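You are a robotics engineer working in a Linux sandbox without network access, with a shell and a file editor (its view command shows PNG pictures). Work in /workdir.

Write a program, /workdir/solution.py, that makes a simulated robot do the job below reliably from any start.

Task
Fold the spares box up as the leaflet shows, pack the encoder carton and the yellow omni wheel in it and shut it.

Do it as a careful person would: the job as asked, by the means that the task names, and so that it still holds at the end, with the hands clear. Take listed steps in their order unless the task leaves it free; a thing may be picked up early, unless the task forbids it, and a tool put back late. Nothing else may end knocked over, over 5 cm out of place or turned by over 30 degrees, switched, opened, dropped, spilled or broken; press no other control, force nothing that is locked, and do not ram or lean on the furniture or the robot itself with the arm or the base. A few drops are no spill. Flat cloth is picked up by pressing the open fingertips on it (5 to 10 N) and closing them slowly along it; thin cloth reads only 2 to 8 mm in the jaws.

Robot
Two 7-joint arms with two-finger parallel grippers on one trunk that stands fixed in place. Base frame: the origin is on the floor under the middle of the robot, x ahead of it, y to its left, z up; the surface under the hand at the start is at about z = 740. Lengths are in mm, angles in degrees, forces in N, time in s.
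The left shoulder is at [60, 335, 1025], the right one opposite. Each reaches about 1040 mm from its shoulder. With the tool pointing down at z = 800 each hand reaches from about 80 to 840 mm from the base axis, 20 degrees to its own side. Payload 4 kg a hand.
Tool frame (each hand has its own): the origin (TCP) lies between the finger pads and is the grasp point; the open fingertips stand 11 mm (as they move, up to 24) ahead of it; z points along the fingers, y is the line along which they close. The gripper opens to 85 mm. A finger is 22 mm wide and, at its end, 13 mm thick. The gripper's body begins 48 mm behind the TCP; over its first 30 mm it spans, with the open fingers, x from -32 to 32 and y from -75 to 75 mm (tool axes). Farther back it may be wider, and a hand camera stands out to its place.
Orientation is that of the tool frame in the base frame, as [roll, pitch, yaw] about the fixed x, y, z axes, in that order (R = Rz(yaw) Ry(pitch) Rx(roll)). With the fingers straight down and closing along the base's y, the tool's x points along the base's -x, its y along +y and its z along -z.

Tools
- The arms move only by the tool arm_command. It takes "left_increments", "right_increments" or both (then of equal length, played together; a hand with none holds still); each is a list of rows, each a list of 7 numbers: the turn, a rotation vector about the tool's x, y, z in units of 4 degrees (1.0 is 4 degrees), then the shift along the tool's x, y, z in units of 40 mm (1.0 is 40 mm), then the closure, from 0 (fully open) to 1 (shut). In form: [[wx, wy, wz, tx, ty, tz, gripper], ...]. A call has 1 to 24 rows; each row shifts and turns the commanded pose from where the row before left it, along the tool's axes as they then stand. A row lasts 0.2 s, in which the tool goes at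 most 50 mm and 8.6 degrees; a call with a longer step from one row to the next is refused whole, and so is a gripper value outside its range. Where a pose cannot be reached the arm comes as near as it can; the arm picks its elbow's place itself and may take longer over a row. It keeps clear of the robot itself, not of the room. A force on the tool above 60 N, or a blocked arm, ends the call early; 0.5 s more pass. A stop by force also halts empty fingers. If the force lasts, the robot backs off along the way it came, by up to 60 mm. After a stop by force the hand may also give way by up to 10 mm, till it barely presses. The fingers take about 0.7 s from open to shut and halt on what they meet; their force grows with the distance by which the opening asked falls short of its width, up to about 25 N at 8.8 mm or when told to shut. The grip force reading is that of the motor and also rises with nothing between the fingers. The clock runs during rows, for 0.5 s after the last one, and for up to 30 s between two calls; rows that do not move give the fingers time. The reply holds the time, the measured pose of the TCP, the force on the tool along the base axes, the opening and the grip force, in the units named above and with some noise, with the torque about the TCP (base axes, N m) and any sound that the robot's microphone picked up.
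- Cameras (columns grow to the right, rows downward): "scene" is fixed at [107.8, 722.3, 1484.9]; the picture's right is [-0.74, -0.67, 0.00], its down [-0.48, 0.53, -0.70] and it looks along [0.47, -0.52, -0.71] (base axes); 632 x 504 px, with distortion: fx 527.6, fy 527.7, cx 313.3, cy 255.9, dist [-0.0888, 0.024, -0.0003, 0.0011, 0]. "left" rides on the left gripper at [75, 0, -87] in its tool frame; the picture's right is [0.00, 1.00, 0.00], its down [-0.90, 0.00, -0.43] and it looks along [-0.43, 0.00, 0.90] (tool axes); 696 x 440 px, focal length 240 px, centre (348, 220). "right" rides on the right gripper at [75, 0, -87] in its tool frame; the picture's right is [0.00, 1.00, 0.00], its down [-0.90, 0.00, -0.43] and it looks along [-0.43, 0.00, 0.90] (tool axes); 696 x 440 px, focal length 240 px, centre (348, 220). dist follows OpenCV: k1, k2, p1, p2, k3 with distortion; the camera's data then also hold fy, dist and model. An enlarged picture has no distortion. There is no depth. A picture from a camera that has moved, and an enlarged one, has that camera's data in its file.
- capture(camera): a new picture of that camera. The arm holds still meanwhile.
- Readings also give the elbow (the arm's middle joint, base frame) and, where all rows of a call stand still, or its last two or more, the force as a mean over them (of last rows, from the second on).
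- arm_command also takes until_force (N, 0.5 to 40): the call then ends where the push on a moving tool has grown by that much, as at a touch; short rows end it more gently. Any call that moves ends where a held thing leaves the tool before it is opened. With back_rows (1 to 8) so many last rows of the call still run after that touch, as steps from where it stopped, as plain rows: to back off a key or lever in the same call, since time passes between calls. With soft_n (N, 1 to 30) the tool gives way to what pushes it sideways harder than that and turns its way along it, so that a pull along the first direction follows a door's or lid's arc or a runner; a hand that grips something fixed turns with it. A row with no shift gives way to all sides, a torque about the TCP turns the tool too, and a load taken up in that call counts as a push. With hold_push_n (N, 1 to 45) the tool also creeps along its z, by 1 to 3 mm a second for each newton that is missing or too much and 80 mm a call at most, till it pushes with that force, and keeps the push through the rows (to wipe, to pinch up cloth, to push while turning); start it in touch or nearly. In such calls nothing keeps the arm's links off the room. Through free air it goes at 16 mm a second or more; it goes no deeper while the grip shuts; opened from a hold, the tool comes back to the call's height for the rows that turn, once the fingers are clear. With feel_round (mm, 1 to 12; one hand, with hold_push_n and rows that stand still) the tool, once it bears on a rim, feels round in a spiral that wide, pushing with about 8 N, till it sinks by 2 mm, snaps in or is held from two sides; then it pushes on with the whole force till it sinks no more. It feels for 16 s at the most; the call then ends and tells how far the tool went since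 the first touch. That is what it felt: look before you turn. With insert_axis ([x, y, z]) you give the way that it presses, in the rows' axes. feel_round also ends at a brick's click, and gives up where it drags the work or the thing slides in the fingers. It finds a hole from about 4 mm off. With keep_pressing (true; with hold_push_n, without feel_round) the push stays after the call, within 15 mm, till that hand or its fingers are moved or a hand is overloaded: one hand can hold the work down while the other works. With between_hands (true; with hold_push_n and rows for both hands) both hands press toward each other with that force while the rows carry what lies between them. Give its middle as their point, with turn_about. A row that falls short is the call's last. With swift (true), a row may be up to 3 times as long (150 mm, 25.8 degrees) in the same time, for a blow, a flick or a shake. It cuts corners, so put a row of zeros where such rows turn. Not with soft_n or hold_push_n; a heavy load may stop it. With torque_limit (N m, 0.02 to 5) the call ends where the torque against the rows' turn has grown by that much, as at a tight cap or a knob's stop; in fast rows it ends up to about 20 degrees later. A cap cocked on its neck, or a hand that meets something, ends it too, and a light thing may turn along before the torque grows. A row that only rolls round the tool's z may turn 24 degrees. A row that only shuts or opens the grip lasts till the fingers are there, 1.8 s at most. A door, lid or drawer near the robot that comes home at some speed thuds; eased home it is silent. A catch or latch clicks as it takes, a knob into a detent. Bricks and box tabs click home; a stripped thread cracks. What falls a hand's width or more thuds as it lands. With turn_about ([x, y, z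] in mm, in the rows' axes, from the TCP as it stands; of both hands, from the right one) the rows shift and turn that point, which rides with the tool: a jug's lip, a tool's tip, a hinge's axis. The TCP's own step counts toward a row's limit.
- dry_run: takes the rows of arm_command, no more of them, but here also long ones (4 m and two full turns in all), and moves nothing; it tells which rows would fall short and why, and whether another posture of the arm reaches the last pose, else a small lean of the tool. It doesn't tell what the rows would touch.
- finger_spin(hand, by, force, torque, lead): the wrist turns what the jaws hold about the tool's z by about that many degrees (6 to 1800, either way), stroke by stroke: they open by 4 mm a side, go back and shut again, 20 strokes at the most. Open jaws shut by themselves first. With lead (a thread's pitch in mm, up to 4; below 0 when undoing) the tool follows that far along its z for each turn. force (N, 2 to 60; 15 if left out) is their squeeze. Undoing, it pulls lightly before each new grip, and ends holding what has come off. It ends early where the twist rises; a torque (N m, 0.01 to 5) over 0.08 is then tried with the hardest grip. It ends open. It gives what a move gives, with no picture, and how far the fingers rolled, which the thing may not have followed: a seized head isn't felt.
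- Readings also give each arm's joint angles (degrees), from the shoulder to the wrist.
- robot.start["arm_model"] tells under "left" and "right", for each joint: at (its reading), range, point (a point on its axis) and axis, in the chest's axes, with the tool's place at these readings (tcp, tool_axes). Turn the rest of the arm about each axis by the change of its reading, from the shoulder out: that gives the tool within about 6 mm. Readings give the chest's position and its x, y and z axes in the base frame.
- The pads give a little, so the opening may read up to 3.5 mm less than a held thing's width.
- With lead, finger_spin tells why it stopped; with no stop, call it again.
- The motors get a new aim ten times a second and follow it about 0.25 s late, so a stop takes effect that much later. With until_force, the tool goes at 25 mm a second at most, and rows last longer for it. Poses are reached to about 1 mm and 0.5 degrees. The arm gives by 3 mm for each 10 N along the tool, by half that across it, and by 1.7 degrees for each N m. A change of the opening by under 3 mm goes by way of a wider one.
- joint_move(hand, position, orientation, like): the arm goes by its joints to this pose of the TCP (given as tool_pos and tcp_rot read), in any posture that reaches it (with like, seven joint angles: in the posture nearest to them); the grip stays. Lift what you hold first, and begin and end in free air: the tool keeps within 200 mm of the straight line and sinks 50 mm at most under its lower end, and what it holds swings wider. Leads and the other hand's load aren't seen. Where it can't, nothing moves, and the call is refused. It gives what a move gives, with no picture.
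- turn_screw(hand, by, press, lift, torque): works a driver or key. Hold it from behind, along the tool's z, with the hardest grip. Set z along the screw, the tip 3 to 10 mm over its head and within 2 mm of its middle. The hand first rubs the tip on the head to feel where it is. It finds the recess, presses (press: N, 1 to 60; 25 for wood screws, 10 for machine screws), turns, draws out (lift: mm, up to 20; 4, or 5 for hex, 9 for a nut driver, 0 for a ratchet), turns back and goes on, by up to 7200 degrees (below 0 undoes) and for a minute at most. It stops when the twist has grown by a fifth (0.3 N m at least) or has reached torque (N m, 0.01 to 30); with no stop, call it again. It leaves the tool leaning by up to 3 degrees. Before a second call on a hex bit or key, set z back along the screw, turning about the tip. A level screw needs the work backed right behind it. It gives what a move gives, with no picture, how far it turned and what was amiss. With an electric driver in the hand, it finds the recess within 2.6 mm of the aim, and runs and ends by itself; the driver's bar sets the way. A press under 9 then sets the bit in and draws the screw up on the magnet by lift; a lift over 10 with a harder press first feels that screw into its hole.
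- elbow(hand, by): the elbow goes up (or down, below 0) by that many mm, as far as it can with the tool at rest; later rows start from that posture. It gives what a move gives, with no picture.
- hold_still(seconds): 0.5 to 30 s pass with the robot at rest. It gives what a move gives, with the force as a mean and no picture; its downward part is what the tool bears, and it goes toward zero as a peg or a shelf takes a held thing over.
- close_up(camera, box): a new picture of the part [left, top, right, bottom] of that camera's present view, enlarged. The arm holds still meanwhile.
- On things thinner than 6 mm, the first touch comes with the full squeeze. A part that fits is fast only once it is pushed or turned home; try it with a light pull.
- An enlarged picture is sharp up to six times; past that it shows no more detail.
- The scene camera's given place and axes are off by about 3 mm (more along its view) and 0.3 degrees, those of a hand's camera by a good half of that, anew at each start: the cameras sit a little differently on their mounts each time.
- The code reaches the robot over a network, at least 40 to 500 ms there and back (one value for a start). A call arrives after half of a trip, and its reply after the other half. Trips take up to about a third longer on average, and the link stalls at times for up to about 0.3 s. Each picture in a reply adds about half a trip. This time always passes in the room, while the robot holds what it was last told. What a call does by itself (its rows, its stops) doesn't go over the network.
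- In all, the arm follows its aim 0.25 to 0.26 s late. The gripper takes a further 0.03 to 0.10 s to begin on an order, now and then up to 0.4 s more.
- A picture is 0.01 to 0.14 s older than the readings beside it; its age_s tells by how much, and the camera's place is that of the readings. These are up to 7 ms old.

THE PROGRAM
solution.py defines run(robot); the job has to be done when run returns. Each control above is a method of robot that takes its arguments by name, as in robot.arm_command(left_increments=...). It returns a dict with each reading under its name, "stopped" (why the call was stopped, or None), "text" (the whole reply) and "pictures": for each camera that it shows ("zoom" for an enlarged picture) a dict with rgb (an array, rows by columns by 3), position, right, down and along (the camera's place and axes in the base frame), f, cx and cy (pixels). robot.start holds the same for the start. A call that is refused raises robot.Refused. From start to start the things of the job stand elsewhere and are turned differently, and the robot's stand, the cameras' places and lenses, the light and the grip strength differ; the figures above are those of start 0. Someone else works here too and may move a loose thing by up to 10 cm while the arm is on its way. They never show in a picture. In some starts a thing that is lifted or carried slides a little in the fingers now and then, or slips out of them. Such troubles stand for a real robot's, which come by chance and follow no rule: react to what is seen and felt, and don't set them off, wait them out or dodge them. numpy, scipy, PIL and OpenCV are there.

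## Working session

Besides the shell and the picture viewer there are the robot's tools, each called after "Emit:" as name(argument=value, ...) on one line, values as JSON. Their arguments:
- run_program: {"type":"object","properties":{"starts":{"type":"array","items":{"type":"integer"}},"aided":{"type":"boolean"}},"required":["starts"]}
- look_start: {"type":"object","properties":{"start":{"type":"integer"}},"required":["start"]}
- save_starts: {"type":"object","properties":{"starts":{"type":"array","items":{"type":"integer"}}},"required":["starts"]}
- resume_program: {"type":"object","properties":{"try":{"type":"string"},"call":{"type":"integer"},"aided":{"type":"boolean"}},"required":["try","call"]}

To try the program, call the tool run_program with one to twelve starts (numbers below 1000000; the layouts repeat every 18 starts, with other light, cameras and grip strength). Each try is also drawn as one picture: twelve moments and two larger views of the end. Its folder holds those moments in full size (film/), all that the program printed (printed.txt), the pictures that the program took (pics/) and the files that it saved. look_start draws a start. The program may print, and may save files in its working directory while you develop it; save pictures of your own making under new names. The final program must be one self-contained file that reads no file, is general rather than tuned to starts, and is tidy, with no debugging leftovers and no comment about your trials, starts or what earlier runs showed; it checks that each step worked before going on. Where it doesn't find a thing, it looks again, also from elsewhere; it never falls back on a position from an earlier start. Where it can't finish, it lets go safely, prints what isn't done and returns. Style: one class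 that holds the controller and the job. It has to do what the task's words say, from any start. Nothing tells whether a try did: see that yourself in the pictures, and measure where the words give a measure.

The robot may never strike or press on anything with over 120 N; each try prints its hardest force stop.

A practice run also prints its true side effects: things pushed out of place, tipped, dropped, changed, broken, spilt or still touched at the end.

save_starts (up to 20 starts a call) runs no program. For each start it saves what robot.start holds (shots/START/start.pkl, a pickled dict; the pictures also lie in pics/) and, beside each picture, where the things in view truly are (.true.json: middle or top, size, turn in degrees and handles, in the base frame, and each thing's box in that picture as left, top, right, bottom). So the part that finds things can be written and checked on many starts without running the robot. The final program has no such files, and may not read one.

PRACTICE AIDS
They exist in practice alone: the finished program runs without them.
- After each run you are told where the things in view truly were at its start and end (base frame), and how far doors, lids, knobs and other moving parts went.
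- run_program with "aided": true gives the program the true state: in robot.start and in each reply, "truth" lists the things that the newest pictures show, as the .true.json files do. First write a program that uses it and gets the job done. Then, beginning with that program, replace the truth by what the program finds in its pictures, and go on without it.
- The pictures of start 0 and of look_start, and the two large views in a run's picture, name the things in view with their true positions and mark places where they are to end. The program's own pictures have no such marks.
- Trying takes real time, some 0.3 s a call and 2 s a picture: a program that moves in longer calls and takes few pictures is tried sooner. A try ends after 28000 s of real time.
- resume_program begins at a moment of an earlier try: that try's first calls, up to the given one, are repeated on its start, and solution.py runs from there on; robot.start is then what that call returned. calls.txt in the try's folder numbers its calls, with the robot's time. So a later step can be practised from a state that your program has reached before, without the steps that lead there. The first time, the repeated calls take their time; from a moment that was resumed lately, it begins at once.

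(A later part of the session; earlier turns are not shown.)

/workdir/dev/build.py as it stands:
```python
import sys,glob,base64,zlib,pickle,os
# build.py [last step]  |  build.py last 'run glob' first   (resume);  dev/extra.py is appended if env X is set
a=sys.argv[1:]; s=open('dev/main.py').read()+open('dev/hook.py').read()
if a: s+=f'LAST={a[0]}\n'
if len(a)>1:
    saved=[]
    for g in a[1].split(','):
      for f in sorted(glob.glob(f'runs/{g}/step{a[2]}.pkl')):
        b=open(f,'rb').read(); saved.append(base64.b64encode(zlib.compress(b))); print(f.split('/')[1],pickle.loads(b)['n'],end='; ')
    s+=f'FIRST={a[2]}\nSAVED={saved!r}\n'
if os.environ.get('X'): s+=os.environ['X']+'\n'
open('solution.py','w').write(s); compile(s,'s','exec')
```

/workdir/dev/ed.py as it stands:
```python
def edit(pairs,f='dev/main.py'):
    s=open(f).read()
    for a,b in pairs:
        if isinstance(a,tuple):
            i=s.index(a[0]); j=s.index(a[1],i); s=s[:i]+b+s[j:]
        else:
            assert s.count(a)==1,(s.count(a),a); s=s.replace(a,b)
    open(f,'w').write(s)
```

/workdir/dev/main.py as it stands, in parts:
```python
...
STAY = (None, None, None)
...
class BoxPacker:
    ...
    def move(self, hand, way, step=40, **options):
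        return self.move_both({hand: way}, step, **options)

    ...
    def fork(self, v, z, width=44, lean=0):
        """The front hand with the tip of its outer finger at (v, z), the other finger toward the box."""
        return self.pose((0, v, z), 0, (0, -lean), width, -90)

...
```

Emit:
run_program(starts=[10,0,17,3,28,35], aided=true)

```text
start 10: the program ran to its end; ended at 325 s after 155 calls; force stops 0; side effects: none; picture: runs/061_start10/film.png
truly, at the start (base frame, mm): spares box middle [478.0, 19.0, 741.0], turned -165.0 degrees; encoder carton middle [619.0, 439.0, 749.0], turned 108.0 degrees; spares box inside top [478.0, 17.0, 743.0], turned -165.0 degrees; yellow omni wheel middle [452.0, -339.0, 748.0], turned -55.0 degrees; spares box lid flap middle [535.0, -200.0, 741.0], turned to 0.0 degrees (shut 90.0, open 0.0); spares box lid middle [517.0, -132.0, 741.0], turned to -0.0 degrees (shut 90.0, open 0.0); spares box right lid wing middle [427.0, -158.0, 741.0], turned to 0.0 degrees (shut 90.0, open 0.0); spares box inner wall middle [444.0, 148.0, 741.0], turned to 0.0 degrees (shut 90.0, open 0.0); spares box left lid wing middle [608.0, -111.0, 741.0], turned to 0.0 degrees (shut 90.0, open 0.0); spares box wall top middle [451.0, 122.0, 741.0], turned to -0.0 degrees (shut 90.0, open 0.0); spares box back wall middle [498.0, -59.0, 741.0], turned to -0.0 degrees (shut 90.0, open 0.0); orange ball middle [630.0, -300.0, 765.0], turned 102.0 degrees; spares box left front ear middle [559.0, 125.0, 741.0], turned to -0.0 degrees (shut 90.0, open 0.0); spares box front wall middle [458.0, 96.0, 741.0], turned to -0.0 degrees (shut 90.0, open 0.0); spares box right back ear middle [396.0, -85.0, 741.0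], turned to 0.0 degrees (shut 90.0, open 0.0); ball dish middle [630.0, -300.0, 749.0], turned -81.0 degrees
truly, at the end (base frame, mm): spares box middle [496.0, 0.0, 742.0], turned -180.0 degrees; encoder carton middle [619.0, 439.0, 749.0], turned 108.0 degrees; spares box inside top [496.0, -1.0, 743.0], turned -180.0 degrees; yellow omni wheel middle [452.0, -339.0, 748.0], turned -55.0 degrees; orange ball middle [630.0, -300.0, 765.0], turned 102.0 degrees; spares box lid flap middle [497.0, -225.0, 741.0], turned to 0.0 degrees (shut 90.0, open 0.0); ball dish middle [630.0, -300.0, 749.0], turned -81.0 degrees; spares box right lid wing middle [403.0, -158.0, 742.0], turned to 0.0 degrees (shut 90.0, open 0.0); spares box lid middle [497.0, -155.0, 742.0], turned to -0.0 degrees (shut 90.0, open 0.0); spares box left lid wing middle [591.0, -157.0, 742.0], turned to -0.0 degrees (shut 90.0, open 0.0)
truly, parts that move: spares box lid flap turns from 90 (shut) to 0 (open) degrees: 0 at the start, 0 to 0 on the way, 0 at the end; spares box lid turns from 90 (shut) to 0 (open) degrees: -0 at the start, -0.7 to -0 on the way, -0 at the end; spares box right lid wing turns from 90 (shut) to 0 (open) degrees: 0 at the start, 0 to 0 on the way, 0 at the end; spares box inner wall turns from 90 (shut) to 0 (open) degrees: 0 at the start, 0 to 109 on the way, 95.7 at the end; spares box left lid wing turns from 90 (shut) to 0 (open) degrees: 0 at the start, 0 to 0 on the way, -0 at the end; spares box wall top turns from 90 (shut) to 0 (open) degrees: -0 at the start, -0 to 106.8 on the way, 83.3 at the end; spares box back wall turns from 90 (shut) to 0 (open) degrees: -0 at the start, -0.1 to 3.9 on the way, 0 at the end; spares box left front ear turns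 from 90 (shut) to 0 (open) degrees: -0 at the start, -27.5 to 154.6 on the way, 89.6 at the end
The box is folded, packed and shut.

start 0: the program ran to its end; ended at 414 s after 192 calls; force stops 1, the hardest at 60 N; side effects: none; picture: runs/061_start0/film.png
truly, at the start (base frame, mm): spares box middle [445.0, 248.0, 741.0], turned -153.0 degrees; encoder carton middle [499.0, 479.0, 749.0], turned -24.0 degrees; spares box inside top [446.0, 246.0, 743.0], turned -153.0 degrees; yellow omni wheel middle [499.0, -100.0, 748.0], turned -42.0 degrees; spares box right lid wing middle [434.0, 64.0, 741.0], turned to 0.0 degrees (shut 90.0, open 0.0); spares box right back ear middle [388.0, 129.0, 741.0], turned to 0.0 degrees (shut 90.0, open 0.0); spares box left front ear middle [501.0, 369.0, 741.0], turned to -0.0 degrees (shut 90.0, open 0.0); spares box lid middle [516.0, 110.0, 741.0], turned to -0.0 degrees (shut 90.0, open 0.0); spares box lid flap middle [549.0, 47.0, 741.0], turned to 0.0 degrees (shut 90.0, open 0.0); spares box right side middle [352.0, 200.0, 741.0], turned to -0.0 degrees (shut 90.0, open 0.0); spares box back wall middle [482.0, 176.0, 741.0], turned to -0.0 degrees (shut 90.0, open 0.0); spares box inner wall middle [384.0, 367.0, 741.0], turned to 0.0 degrees (shut 90.0, open 0.0); spares box wall top middle [396.0, 343.0, 741.0], turned to -0.0 degrees (shut 90.0, open 0.0); spares box left side middle [539.0, 296.0, 741.0], turned to -0.0 degrees (shut 90.0, open 0.0); orange ball middle [488.0, -210.0, 765.0], turned 71.0 degrees; spares box front wall middle [408.0, 319.0, 741.0], turned to -0.0 degrees (shut 90.0, open 0.0)
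truly, at the end (base frame, mm): spares box middle [473.0, 48.0, 741.0], turned 1.0 degrees; encoder carton middle [499.0, 479.0, 749.0], turned -24.0 degrees; spares box inside top [473.0, 50.0, 743.0], turned 1.0 degrees; yellow omni wheel middle [619.0, -171.0, 748.0], turned -42.0 degrees; spares box lid flap middle [469.0, 274.0, 741.0], turned to 0.0 degrees (shut 90.0, open 0.0); orange ball middle [488.0, -210.0, 765.0], turned 71.0 degrees; ball dish middle [488.0, -210.0, 749.0], turned -112.0 degrees; spares box left lid wing middle [377.0, 204.0, 742.0], turned to 0.1 degrees (shut 90.0, open 0.0); spares box lid middle [471.0, 203.0, 742.0], turned to -0.0 degrees (shut 90.0, open 0.0); spares box right lid wing middle [564.0, 207.0, 742.0], turned to 0.1 degrees (shut 90.0, open 0.0); spares box back wall middle [472.0, 128.0, 742.0], turned to 0.0 degrees (shut 90.0, open 0.0); spares box left back ear middle [417.0, 102.0, 765.0], turned to 86.4 degrees (shut 90.0, open 0.0); spares box right back ear middle [527.0, 104.0, 765.0], turned to 85.4 degrees (shut 90.0, open 0.0)
truly, parts that move: spares box right lid wing turns from 90 (shut) to 0 (open) degrees: 0 at the start, 0 to 0.2 on the way, 0.1 at the end; spares box right back ear turns from 90 (shut) to 0 (open) degrees: 0 at the start, -27.9 to 156.7 on the way, 85.4 at the end; spares box left front ear turns from 90 (shut) to 0 (open) degrees: -0 at the start, -44.5 to 157.1 on the way, 89.6 at the end; spares box lid turns from 90 (shut) to 0 (open) degrees: -0 at the start, -0.2 to -0 on the way, -0 at the end; spares box lid flap turns from 90 (shut) to 0 (open) degrees: 0 at the start, 0 to 0 on the way, 0 at the end; spares box right side turns from 90 (shut) to 0 (open) degrees: -0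 at the start, -0.1 to 146.5 on the way, 89.9 at the end; spares box back wall turns from 90 (shut) to 0 (open) degrees: -0 at the start, -0.1 to 3.8 on the way, 0 at the end; spares box inner wall turns from 90 (shut) to 0 (open) degrees: 0 at the start, 0 to 108.9 on the way, 96.2 at the end
The box is folded, packed and shut.

start 17: the program ran to its end; ended at 354 s after 153 calls; force stops 0; side effects: none; picture: runs/061_start17/film.png
truly, at the start (base frame, mm): spares box middle [351.0, -15.0, 741.0], turned -28.0 degrees; encoder carton middle [327.0, 329.0, 749.0], turned 38.0 degrees; spares box inside top [352.0, -13.0, 743.0], turned -28.0 degrees; yellow omni wheel middle [371.0, -308.0, 748.0], turned -48.0 degrees; spares box lid flap middle [456.0, 185.0, 741.0], turned to 0.0 degrees (shut 90.0, open 0.0); spares box lid middle [423.0, 123.0, 741.0], turned to -0.0 degrees (shut 90.0, open 0.0); spares box right lid wing middle [508.0, 81.0, 741.0], turned to 0.0 degrees (shut 90.0, open 0.0); orange ball middle [609.0, -373.0, 765.0], turned 87.0 degrees; spares box left lid wing middle [342.0, 169.0, 741.0], turned to 0.0 degrees (shut 90.0, open 0.0); spares box back wall middle [389.0, 56.0, 741.0], turned to -0.0 degrees (shut 90.0, open 0.0); ball dish middle [609.0, -373.0, 749.0], turned -96.0 degrees; spares box right back ear middle [481.0, 7.0, 741.0], turned to 0.0 degrees (shut 90.0, open 0.0); spares box left back ear middle [295.0, 105.0, 741.0], turned to 0.0 degrees (shut 90.0, open 0.0); spares box right front ear middle [406.0, -136.0, 741.0], turned to -0.0 degrees (shut 90.0, open 0.0); leaflet middle [767.0, 4.0, 873.0], turned -90.0 degrees; spares box right side middle [444.0, -64.0, 741.0], turned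 to -0.0 degrees (shut 90.0, open 0.0)
truly, at the end (base frame, mm): spares box middle [467.0, 0.0, 741.0], turned 0.0 degrees; encoder carton middle [327.0, 329.0, 749.0], turned 38.0 degrees; spares box inside top [467.0, 1.0, 743.0], turned 0.0 degrees; yellow omni wheel middle [371.0, -308.0, 748.0], turned -48.0 degrees; orange ball middle [609.0, -373.0, 765.0], turned 87.0 degrees; ball dish middle [609.0, -373.0, 749.0], turned -96.0 degrees; spares box lid flap middle [466.0, 225.0, 742.0], turned to -0.0 degrees (shut 90.0, open 0.0); spares box left lid wing middle [373.0, 157.0, 742.0], turned to 0.0 degrees (shut 90.0, open 0.0); spares box lid middle [466.0, 155.0, 742.0], turned to -0.1 degrees (shut 90.0, open 0.0); spares box right lid wing middle [560.0, 158.0, 742.0], turned to -0.0 degrees (shut 90.0, open 0.0); duct tape middle [780.0, 450.0, 764.0], turned -90.0 degrees; sticky notes middle [790.0, -550.0, 745.0], turned -76.0 degrees
truly, parts that move: spares box lid flap turns from 90 (shut) to 0 (open) degrees: 0 at the start, 0 to 0 on the way, -0 at the end; spares box lid turns from 90 (shut) to 0 (open) degrees: -0 at the start, -0.4 to -0 on the way, -0.1 at the end; spares box right lid wing turns from 90 (shut) to 0 (open) degrees: 0 at the start, 0 to 0 on the way, -0 at the end; spares box left lid wing turns from 90 (shut) to 0 (open) degrees: 0 at the start, 0 to 0.1 on the way, 0 at the end; spares box back wall turns from 90 (shut) to 0 (open) degrees: -0 at the start, -0 to 3.8 on the way, 0.1 at the end; spares box right back ear turns from 90 (shut) to 0 (open) degrees: 0 at the start, -27.9 to 155.1 on the way, 84.6 at the end; spares box left back ear turns from 90 (shut) to 0 (open) degrees: 0 at the start, -44 to 157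 on the way, 85.8 at the end; spares box right front ear turns from 90 (shut) to 0 (open) degrees: -0 at the start, -27.9 to 156 on the way, 89.6 at the end
The box is folded, packed and shut.

start 3: the program ran to its end; ended at 278 s after 130 calls; force stops 0; side effects: none; picture: runs/061_start3/film.png
truly, at the start (base frame, mm): spares box middle [471.0, 153.0, 741.0], turned -179.0 degrees; encoder carton middle [464.0, 374.0, 749.0], turned -167.0 degrees; spares box inside top [471.0, 151.0, 743.0], turned -179.0 degrees; yellow omni wheel middle [336.0, -240.0, 748.0], turned 156.0 degrees; spares box inner wall middle [468.0, 287.0, 741.0], turned to 0.0 degrees (shut 90.0, open 0.0); spares box right lid wing middle [381.0, -7.0, 741.0], turned to 0.0 degrees (shut 90.0, open 0.0); spares box wall top middle [468.0, 260.0, 741.0], turned to -0.0 degrees (shut 90.0, open 0.0); leaflet middle [714.0, 240.0, 873.0], turned -85.0 degrees; spares box left front ear middle [574.0, 238.0, 741.0], turned to -0.0 degrees (shut 90.0, open 0.0); spares box front wall middle [469.0, 233.0, 741.0], turned to -0.0 degrees (shut 90.0, open 0.0); spares box right back ear middle [368.0, 71.0, 741.0], turned to 0.0 degrees (shut 90.0, open 0.0); spares box lid middle [475.0, -2.0, 741.0], turned to -0.0 degrees (shut 90.0, open 0.0); spares box lid flap middle [477.0, -73.0, 741.0], turned to 0.0 degrees (shut 90.0, open 0.0); spares box back wall middle [473.0, 73.0, 741.0], turned to -0.0 degrees (shut 90.0, open 0.0); spares box right side middle [366.0, 150.0, 741.0], turned to -0.0 degrees (shut 90.0, open 0.0); spares box right front ear middle [364.0, 233.0, 741.0], turned to -0.0 degrees (shut 90.0, open 0.0)
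truly, at the end (base frame, mm): spares box middle [446.0, 91.0, 741.0], turned -180.0 degrees; encoder carton middle [464.0, 374.0, 749.0], turned -167.0 degrees; spares box inside top [446.0, 90.0, 743.0], turned -180.0 degrees; yellow omni wheel middle [336.0, -240.0, 748.0], turned 156.0 degrees; spares box wall top middle [446.0, 145.0, 789.0], turned to 80.8 degrees (shut 90.0, open 0.0); spares box front wall middle [446.0, 148.0, 765.0], turned to 89.5 degrees (shut 90.0, open 0.0); spares box inner wall middle [446.0, 141.0, 766.0], turned to 98.2 degrees (shut 90.0, open 0.0); leaflet middle [718.0, 240.0, 873.0], turned -85.0 degrees; spares box lid flap middle [446.0, -134.0, 742.0], turned to 0.0 degrees (shut 90.0, open 0.0); spares box right side middle [365.0, 91.0, 765.0], turned to 90.0 degrees (shut 90.0, open 0.0); spares box left side middle [528.0, 91.0, 765.0], turned to 89.3 degrees (shut 90.0, open 0.0)
truly, parts that move: spares box inner wall turns from 90 (shut) to 0 (open) degrees: 0 at the start, -0.9 to 109.4 on the way, 98.2 at the end; spares box right lid wing turns from 90 (shut) to 0 (open) degrees: 0 at the start, 0 to 0 on the way, 0 at the end; spares box wall top turns from 90 (shut) to 0 (open) degrees: -0 at the start, -0 to 103.5 on the way, 80.8 at the end; spares box left front ear turns from 90 (shut) to 0 (open) degrees: -0 at the start, -26.6 to 155.9 on the way, 89.6 at the end; spares box front wall turns from 90 (shut) to 0 (open) degrees: -0 at the start, -0.1 to 90.6 on the way, 89.5 at the end; spares box right back ear turns from 90 (shut) to 0 (open) degrees: 0 at the start, -47.6 to 158.1 on the way, 85.8 at the end; spares box lid turns from 90 (shut) to 0 (open) degrees: -0 at the start, -0.3 to -0 on the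 way, -0 at the end; spares box lid flap turns from 90 (shut) to 0 (open) degrees: 0 at the start, 0 to 0 on the way, 0 at the end
The box is folded, packed and shut.

start 28: the program ran to its end; ended at 284 s after 128 calls; force stops 0; side effects: none; picture: runs/061_start28/film.png
truly, at the start (base frame, mm): spares box middle [478.0, 19.0, 741.0], turned -165.0 degrees; encoder carton middle [619.0, 439.0, 749.0], turned 108.0 degrees; spares box inside top [478.0, 17.0, 743.0], turned -165.0 degrees; yellow omni wheel middle [452.0, -339.0, 748.0], turned -55.0 degrees; spares box lid flap middle [535.0, -200.0, 741.0], turned to 0.0 degrees (shut 90.0, open 0.0); spares box inner wall middle [444.0, 148.0, 741.0], turned to 0.0 degrees (shut 90.0, open 0.0); spares box lid middle [517.0, -132.0, 741.0], turned to -0.0 degrees (shut 90.0, open 0.0); spares box wall top middle [451.0, 122.0, 741.0], turned to -0.0 degrees (shut 90.0, open 0.0); spares box right lid wing middle [427.0, -158.0, 741.0], turned to 0.0 degrees (shut 90.0, open 0.0); spares box left front ear middle [559.0, 125.0, 741.0], turned to -0.0 degrees (shut 90.0, open 0.0); orange ball middle [630.0, -300.0, 765.0], turned 102.0 degrees; spares box front wall middle [458.0, 96.0, 741.0], turned to -0.0 degrees (shut 90.0, open 0.0); spares box left lid wing middle [608.0, -111.0, 741.0], turned to 0.0 degrees (shut 90.0, open 0.0); ball dish middle [630.0, -300.0, 749.0], turned -81.0 degrees; spares box back wall middle [498.0, -59.0, 741.0], turned to -0.0 degrees (shut 90.0, open 0.0); spares box right back ear middle [396.0, -85.0, 741.0], turned to 0.0 degrees (shut 90.0, open 0.0)
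truly, at the end (base frame, mm): spares box middle [494.0, 2.0, 741.0], turned -180.0 degrees; encoder carton middle [619.0, 439.0, 749.0], turned 108.0 degrees; spares box inside top [494.0, 0.0, 743.0], turned -180.0 degrees; yellow omni wheel middle [452.0, -339.0, 748.0], turned -55.0 degrees; orange ball middle [630.0, -300.0, 765.0], turned 102.0 degrees; spares box lid flap middle [496.0, -224.0, 741.0], turned to -0.0 degrees (shut 90.0, open 0.0); ball dish middle [630.0, -300.0, 749.0], turned -81.0 degrees; spares box right lid wing middle [401.0, -157.0, 742.0], turned to 0.0 degrees (shut 90.0, open 0.0); spares box lid middle [495.0, -153.0, 742.0], turned to -0.0 degrees (shut 90.0, open 0.0); spares box left lid wing middle [589.0, -155.0, 742.0], turned to 0.0 degrees (shut 90.0, open 0.0)
truly, parts that move: spares box lid flap turns from 90 (shut) to 0 (open) degrees: 0 at the start, 0 to 0 on the way, -0 at the end; spares box inner wall turns from 90 (shut) to 0 (open) degrees: 0 at the start, 0 to 108.4 on the way, 98.2 at the end; spares box lid turns from 90 (shut) to 0 (open) degrees: -0 at the start, -0.2 to -0 on the way, -0 at the end; spares box wall top turns from 90 (shut) to 0 (open) degrees: -0 at the start, -0 to 104.3 on the way, 80.8 at the end; spares box right lid wing turns from 90 (shut) to 0 (open) degrees: 0 at the start, 0 to 0 on the way, 0 at the end; spares box left front ear turns from 90 (shut) to 0 (open) degrees: -0 at the start, -26.3 to 154.9 on the way, 89.6 at the end; spares box front wall turns from 90 (shut) to 0 (open) degrees: -0 at the start, -0.1 to 90.6 on the way, 89.5 at the end; spares box left lid wing turns from 90 (shut) to 0 (open) degrees: 0 at the start, 0 to 0 on the way, 0 at the end
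The box is folded, packed and shut.

start 35: the program ran to its end; ended at 347 s after 155 calls; force stops 0; side effects: none; picture: runs/061_start35/film.png
truly, at the start (base frame, mm): spares box middle [351.0, -14.0, 741.0], turned -28.0 degrees; encoder carton middle [327.0, 329.0, 749.0], turned 38.0 degrees; spares box inside top [352.0, -13.0, 743.0], turned -28.0 degrees; yellow omni wheel middle [371.0, -307.0, 748.0], turned -48.0 degrees; orange ball middle [609.0, -372.0, 765.0], turned 87.0 degrees; spares box right front ear middle [406.0, -136.0, 741.0], turned to -0.0 degrees (shut 90.0, open 0.0); spares box lid flap middle [456.0, 185.0, 741.0], turned to 0.0 degrees (shut 90.0, open 0.0); spares box lid middle [423.0, 123.0, 741.0], turned to -0.0 degrees (shut 90.0, open 0.0); ball dish middle [609.0, -372.0, 749.0], turned -96.0 degrees; spares box left lid wing middle [342.0, 169.0, 741.0], turned to 0.0 degrees (shut 90.0, open 0.0); spares box right lid wing middle [508.0, 82.0, 741.0], turned to 0.0 degrees (shut 90.0, open 0.0); spares box back wall middle [388.0, 57.0, 741.0], turned to -0.0 degrees (shut 90.0, open 0.0); spares box right side middle [444.0, -63.0, 741.0], turned to -0.0 degrees (shut 90.0, open 0.0); spares box left back ear middle [295.0, 105.0, 741.0], turned to 0.0 degrees (shut 90.0, open 0.0); spares box right back ear middle [481.0, 7.0, 741.0], turned to 0.0 degrees (shut 90.0, open 0.0); spares box inner wall middle [289.0, -133.0, 741.0], turned to 0.0 degrees (shut 90.0, open 0.0)
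truly, at the end (base frame, mm): spares box middle [467.0, 2.0, 741.0], turned 1.0 degrees; encoder carton middle [327.0, 329.0, 749.0], turned 38.0 degrees; spares box inside top [467.0, 4.0, 743.0], turned 1.0 degrees; yellow omni wheel middle [371.0, -307.0, 748.0], turned -48.0 degrees; orange ball middle [609.0, -372.0, 765.0], turned 87.0 degrees; ball dish middle [609.0, -372.0, 749.0], turned -96.0 degrees; spares box lid flap middle [464.0, 228.0, 742.0], turned to -0.0 degrees (shut 90.0, open 0.0); spares box left lid wing middle [371.0, 159.0, 742.0], turned to 0.0 degrees (shut 90.0, open 0.0); spares box lid middle [465.0, 158.0, 742.0], turned to -0.1 degrees (shut 90.0, open 0.0); duct tape middle [780.0, 450.0, 764.0], turned -90.0 degrees; sticky notes middle [790.0, -550.0, 745.0], turned -76.0 degrees
truly, parts that move: spares box right front ear turns from 90 (shut) to 0 (open) degrees: -0 at the start, -27.9 to 155.6 on the way, 89.6 at the end; spares box lid flap turns from 90 (shut) to 0 (open) degrees: 0 at the start, 0 to 0 on the way, -0 at the end; spares box lid turns from 90 (shut) to 0 (open) degrees: -0 at the start, -0.5 to -0 on the way, -0.1 at the end; spares box left lid wing turns from 90 (shut) to 0 (open) degrees: 0 at the start, 0 to 0 on the way, 0 at the end; spares box right lid wing turns from 90 (shut) to 0 (open) degrees: 0 at the start, 0 to 0 on the way, -0 at the end; spares box back wall turns from 90 (shut) to 0 (open) degrees: -0 at the start, -0.1 to 4.2 on the way, 0.1 at the end; spares box right side turns from 90 (shut) to 0 (open) degrees: -0 at the start, -0 to 146.6 on the way, 88.9 at the end; spares box left back ear turns from 90 (shut) to 0 (open) degrees: 0 at the start, -49.5 to 156.7 on the way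, 85.6 at the end
The box is folded, packed and shut.
```

```bash
cd /workdir; python3 dev/sum.py 061; cat > dev/cf.sh <<'EOF'
#!/bin/bash
# cf.sh run fn : force trace of one function per start
for d in runs/$1_start*; do echo "## $d"; grep " $2 " $d/forces.txt | awk '{$2="";$3="";$4="";print}' | tr '\n' ';' | sed 's/  */ /g; s/hold //g' | cut -c1-${3:-1100}; echo; done
EOF
chmod +x dev/cf.sh; dev/cf.sh 061 close_front
```

```text
## 061_start0 The box is folded, packed and shut.
    cal [469.  50.2 450.6] 177s S-=89/88 S+=87/86 E+-=84/85 E--=85/86 E++=88/86 E-+=87/87 front=26/30 top=34 inner=24/2 [177 stopped in row 2 (left hand): the force on the tool passed its limit a]
## 061_start3 The box is folded, packed and shut.
    cal [439.3 89.6 269.5] 57s S-=89/88 S-=79/88 S+=85/85 
    TROUBLE moved leaflet 11 63 [714.0, 240.0, 873.0] [718.0, 240.0, 873.0]
    E+-=83/85 E--=85/86 E++=86/84 E-+=88/86 front=1/-0 top=7/11 inner=3 
    RETRY crease_front () 1
    top=7/15 front=30/32 top=32 inner=26/2
## 061_start10 The box is folded, packed and shut.
    cal [489.8 -1.8 269.9] 63s S-=87/87 S+=86/85 E+-=83/84 E--=84/86 E++=85/84 E-+=88/86 front=28/30 top=34 inner=26/3 front=39/52 top=74/52 inner=52/55 ERR@132[-0.3 -3.3  0.2] 
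    RETRY lock_front () 1
   
## 061_start17 The box is folded, packed and shut.
    cal [461.7  3.3 90.3] 66s S-=89/88 S-=79/88 S+=87/86 E+-=84/85 E--=85/86 E++=86/85 E-+=87/86 front=28/31 top=32 inner=28/3 front=39/52 top=73/50 inner=53/58 ERR@132[-0.2  3.9  0.3] 
    RETRY lock_front () 1
   
## 061_start28 The box is folded, packed and shut.
    cal [490.3 -1. 270.2] 65s S-=89/88 S+=86/85 E+-=83/84 E--=86/86 E++=86/83 E-+=88/85 front=28/30 top=32 inner=29/3 ERR@105[-0.6 -3.2  0.5]
## 061_start35 The box is folded, packed and shut.
    cal [461.5  6.9 91.2] 68s S-=89/89 S+=87/86 E+-=84/85 E--=86/87 E++=89/86 E-+=89/86 front=27/32 top=34 inner=29/3 ERR@107[-0.6  3.9 -0.1] front=41/52 top=75/55 inner=51/57 ERR@132[ 0.5  4.2 -0.1] 
    RETRY lock_front () 1
   
## runs/061_start0
168 [ 0.6 -0.7 0.1] 38.4 32;169 [-0.6 -3.4 1.7] 39.0 34;170 [ 0.3 -0.4 2.5] 38.3 34;171 [-1. -1.4 6.5] 40.0 33;172 [ 1.4 -0.3 -0.8] 36.5 5;174 [1.8 0.2 2.7] 36.1 42;175 [ 2.1 4.9 -6. ] 18.7 43;176 [ 0.7 2.6 -6.6] 11.3 43;177 [-0.5 -0.4 -0.6] 14.0 7;179 [-0.4 -2.4 1.3] 15.0 39;180 [ 2.7 -1.8 0. ] 9.6 40;181 [-4.8 -9. 25. ] 9.2 39;182 [-0.4 -0.6 0.2] 30.4 39;

## runs/061_start10
108 [ 0.9 -0.7 0.1] 38.4 34;109 [-0.3 -3. 2.7] 38.9 34;110 [ 0.6 -2.2 2.3] 38.4 34;111 [-1.7 -3.2 8.6] 40.8 34;112 [ 0. -5. 8.2] 36.7 34;113 [ 4.4 0.6 -4.3] 21.1 34;114 [ 4.7 1. -3.7] 19.0 35;115 [ 1. -3.5 4.5] 23.1 33;116 [ 2.2 -0.5 0.1] 16.2 34;117 [-0.8 -5.7 4.5] 21.3 33;118 [ 1.6 -1.7 -2.9] 15.2 34;119 [-1.3 -4.2 7.7] 20.0 34;120 [ 0.7 -2.4 0. ] 15.4 34;121 [-5.7 -7.7 24.2] 16.1 34;122 [ 0. 0.8 -0.4] 29.9 33;133 [ 0.3 -0.2 1.4] 37.8 34;134 [ 0.5 -1.7 1.1] 38.3 32;135 [-1.4 -1.9 0.4] 38.7 34;136 [ 0.4 -1. 1.7] 38.7 34;137 [-0.4 -0.2 -1. ] 35.3 6;139 [-1.5 -4. 4. ] 35.8 37;140 [ 2. -0.4 -5.4] 17.5 40;141 [ 2.3 -1.1 -5.2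] 11.5 39;142 [-0. -4.9 3.6] 15.8 38;143 [ 2.9 -2.6 -0.1] 9.5 39;144 [-5.1 -9.1 24.3] 8.9 37;145 [-0.4 0.8 -0.9] 30.2 37;

## runs/061_start17
104 [-0. -0.7 0.3] 38.4 30;105 [ 1.2 -2.6 0.5] 39.0 29;106 [ 0. -0.7 2.9] 39.0 31;107 [0.5 0.2 3.6] 39.3 30;108 [ 0.3 -0.3 0.6] 38.5 3;110 [ 0.2 -0. -0.7] 35.7 5;112 [-0.1 -3.3 5.4] 36.4 34;113 [ 2.3 2. -3.2] 21.4 35;114 [ 3. 3.4 -3.6] 19.6 36;115 [-0.4 -3.5 4.8] 23.6 34;116 [ 2.7 0.8 -2.8] 17.4 35;117 [-0.6 -3.1 3.8] 22.0 34;118 [ 1.7 1.1 -0.3] 16.8 34;119 [ 0.4 -3.6 3.2] 21.2 34;120 [ 3.1 -0.9 -0.2] 15.0 35;121 [-3.1 -6.4 24.3] 15.0 32;122 [0.8 0.7 0.2] 30.0 34;133 [0.4 0.7 0.1] 37.4 32;134 [ 0.8 -2.6 1.8] 38.1 32;135 [-0.8 -2.2 0. ] 38.3 34;136 [ 0.2 -3.1 2.8] 38.8 33;137 [ 0.6 -0.2 -0.4] 38.8 5;139 [ 0.9 -2.9 0.8] 38.5 32;140 [ 0.1 -3.2 -3.4] 15.5 33;141 [-0.2 -4.1 -4.5] 9.4 33;142 [ -5.7 -10.3 24.3] 9.4 32;143 [-0.4 -0.8 -0.6] 29.8 33;

## runs/061_start28
106 [-0.4 -0.3 -0.5] 37.9 32;107 [ 0.8 -2.7 1.9] 37.9 32;108 [-0.4 -1.9 2.9] 37.9 32;109 [-0.8 -2.8 7.9] 39.5 32;110 [-0.1 1.4 2.3] 38.0 5;112 [ 0.9 0.8 -0.3] 37.8 6;114 [ 1.3 -6.5 -0.6] 36.9 36;115 [ 0.6 -4.5 -2.7] 17.6 37;116 [ 1.1 -6.8 -3.3] 10.4 37;117 [ -7.9 -13.9 26.5] 9.2 35;118 [-0.7 -0.2 -0.2] 30.4 35;

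## runs/061_start3
110 [-0. -1. -1.] 37.9 32;111 [-0.6 -2.9 -0.4] 38.5 31;112 [-0.3 -0.8 2. ] 38.5 31;113 [-0.1 0.9 4. ] 38.5 32;114 [-0.2 0.6 2.2] 36.3 11;116 [ 1.5 -2.3 4.6] 36.5 35;117 [ 3.3 -0.3 -4.5] 17.2 36;118 [ 3. -2.6 -8.7] 9.8 35;119 [-3.9 -8.1 24.2] 9.2 33;120 [-0.4 -0.1 0.8] 30.5 34;

## runs/061_start35
108 [-0.6 -0.2 0.7] 38.0 34;109 [ 0.1 -2. 1.9] 38.0 34;110 [-0.7 -1.3 3.2] 38.4 34;111 [-0. -2.8 6.7] 39.0 34;112 [ 1.4 -3.3 5.4] 37.2 34;113 [ 4. 2. -3.1] 20.0 35;114 [ 2.1 -0.1 -2.5] 16.0 34;115 [-1.1 -4.9 4.3] 20.3 32;116 [ 1.5 -2.9 0.4] 15.7 34;117 [-1.4 -6.3 5.4] 20.2 33;118 [ 1.2 -2.7 -1.4] 15.1 34;119 [-0.1 -6.4 5.4] 19.9 33;120 [ 1.2 -3. -0.2] 15.2 34;121 [-4.7 -8.9 25.4] 14.1 32;122 [-0.7 -0.3 -0.8] 30.4 33;133 [0.2 0.7 0.2] 38.0 32;134 [ 1.1 -3.3 1. ] 38.6 33;135 [-0.4 -2.5 -0.5] 38.6 33;136 [ 0.6 -3. 2.3] 38.8 33;137 [ 0.6 -0.8 0.3] 35.6 4;139 [-2.4 -4.2 1.4] 36.2 38;140 [ 1.5 1.1 -5.1] 16.5 39;141 [ 1.2 0.4 -7.9] 10.8 38;142 [-0.2 -5. 2.7] 15.3 37;143 [ 2.7 -3.4 0.1] 9.7 36;144 [-4.6 -9.6 24. ] 9.1 37;145 [ 0.7 -0.7 -0.3] 29.8 37;
```

```bash
cd /workdir && head -8 runs/061_start3/log.txt | cut -c1-150; sed -n 8,52p runs/061_start3/forces.txt | cut -c1-90
```

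```text
== step 0 lay_out from call 0
10 plan [470.3 153.4 271.3] [450.2 136.7 271.3] [430.  60. 265.] 5.3
13 35s flat [471.1 151.6 271.3] err [ 0.1 -1.4  0.3]
21 48s flat [439.8  88.6 269.2] err [-0.2 -1.4 -0.8]
21 plan [439.8  88.6 269.2] [439.8  88.6 269.2] [439.8  88.6 269.2] 6.2
27 57s cal [439.3  89.6 269.5] err [-0.7 -0.4 -0.5]
    [ 0.8  0.5 -2.9 -0.2 -0.1 -0.2 -0.3 -1.  -2.6 -0.1 -0.  -0.2]
== step 1 fold_sides from call 27
15 38.1 press r [1.4 2.8 8.3] 86.0
16 39.3 press r [ 1.9  2.9 10.3] 86.0
17 44.7 drag r [-0.7 -2.7  8.4] 86.4
18 45.7 drag r [-0.4 -2.8  8. ] 86.4
19 46.7 rise r [-1.4 -2.3  5.6] 85.3
20 48.2 rise r [-0.3  1.2  0.3] 85.3
22 52.6 calibrate l [-0.2  0.   0.3] r [-0.5  0.  -0.1] 85.4 85.3
25 56.9 calibrate l [ 0.   0.  -0.1] r [-0.7  0.3 -0.6] 85.4 85.3
28 62.1 press r [-0.3 -0.1 -0.1] 44.5 hold -0
29 63.7 press r [-3.3  4.6 20.1] 43.9 hold 20
30 64.9 press r [-4.   4.5 27.4] 46.3 hold 25
31 66.9 break_crease l [-0.3  1.  -0.2] 85.4 hold 27
32 70.9 break_crease l [-8.1 -1.5  1.3] 85.6 hold 25
33 72.5 break_crease l [-0.2 -0.2 -0.6] 85.0 hold 24
35 74.0 break_crease l [ 0.1 -0.6  0.7] 45.1 hold 24
36 75.8 fold_panel l [-4.7 -0.2 -1. ] 46.2 hold 24
37 81.2 fold_panel l [-5.5 -0.9 12.7] 30.4 hold 23
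38 84.8 fold_panel l [-3.  -0.2  8.4] 30.4 hold 24
39 87.2 fold_panel l [-0.3 -0.2  0.2] 30.0 hold 25
40 88.7 look l [-0.9 -0.3  0.1] 85.2 hold 24
42 91.1 rise r [ 1.6 -0.4  3.4] 47.3 hold 3
43 92.3 rise r [-0.3  0.3  0. ] 44.3 hold 0
44 93.5 press r [-0.5  0.3  0. ] 44.3 hold 0
45 95.5 press r [-3.7  3.1 24.1] 45.0 hold 21
46 96.7 press r [-3.7  3.4 27.3] 45.6 hold 27
47 98.5 break_crease l [ 0.6 -0.6 -0.2] 85.2 hold 27
48 102.5 break_crease l [ 9.  -2.7  3.3] 85.6 hold 28
49 104.1 break_crease l [-0.2 -0.4  0.5] 85.1 hold 28
51 106.0 break_crease l [-0.  -0.2  0.1] 45.3 hold 27
52 107.8 fold_panel l [ 2.5 -0.1 -0.9] 45.9 hold 28
53 113.2 fold_panel l [ 5.2 -2.7  9. ] 30.9 hold 28
54 116.8 fold_panel l [ 4.8 -2.2  7.8] 30.9 hold 27
55 119.3 fold_panel l [-0.  -0.2 -0.8] 30.4 hold 28
56 121.5 look l [-0.4  0.   0.5] 85.3 hold 27
58 124.2 rise r [1.9 0.1 3.6] 47.2 hold 4
59 125.3 rise r [-0.  -1.1 -0.1] 44.1 hold -0
60 126.5 press r [ 0.2  0.4 -0.5] 44.1 hold -0
61 127.9 press r [-1.7  2.1  8.9] 44.7 hold 9
62 129.1 press r [-2.2  2.8 13.1] 44.7 hold 14
63 133.5 fold_ear l [-0.1 -1.1 -0.4] 0.0 hold 13
64 138.3 fold_ear l [-0.4  0.   0.1] 0.0 hold 13
65 141.0 fold_ear l [ 0.2 -0.8  0.5] 0.0 hold 14
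66 142.6 look l [-0.1 -0.9  0.3] 85.0 hold 12
68 146.3 fold_ear l [-0.4  0.2 -1. ] 0.0 hold 15
69 151.1 fold_ear l [ 0.5 -0.1  0.1] 0.0 hold 14
```

View /workdir/runs/061_start3/film.png

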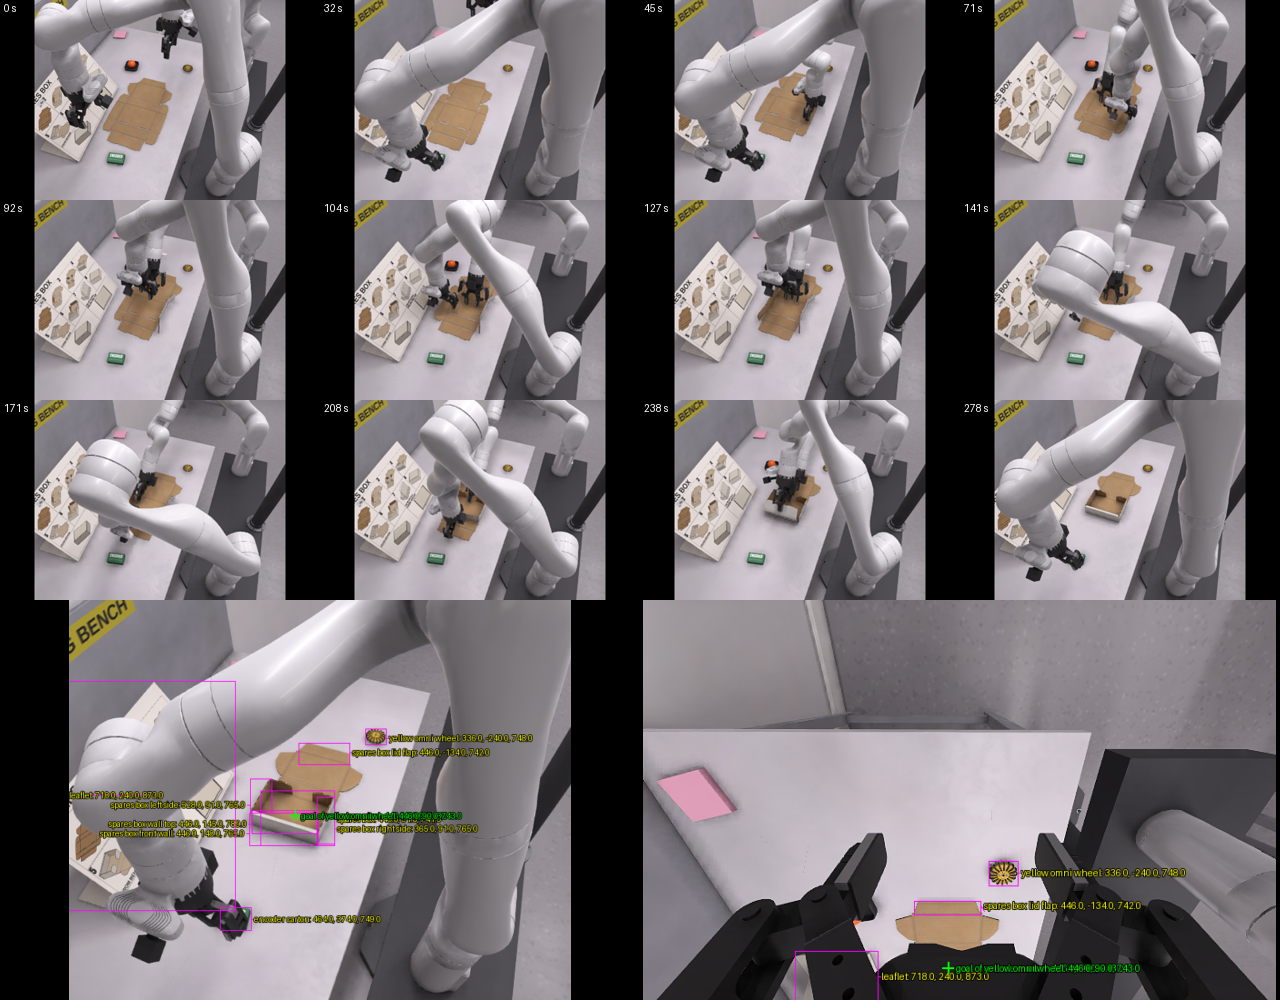

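```bash
cd /workdir && cat > /tmp/e.py <<'EOF'
import sys; sys.path.insert(0,'dev')
from ed import edit
edit([
(("            for tries_left in range(3, -1, -1):","            self.move(hand, [STAY] * 8, hold_push_n=40)"),
'''            # where the grip alone is too weak for the last bit, the arm pulls too
            for pull in (0, 5, 10, 15, 19):
                self.move(hand, [fork(-56.5 - pull, 15, 0), STAY, STAY])
                if self.readings[hand + '_width'] < 10.5:
                    break
            self.move(hand, [fork(-58, 15, 5), STAY])
'''),
("(80, -162), (150, -108), (150, 190), (62, 248)","(80, -162), (150, -108), (162, -35), (150, 40), (150, 190), (62, 248)"),
])
EOF
python3 /tmp/e.py && python3 dev/build.py 4
```

```text
(no output)
```

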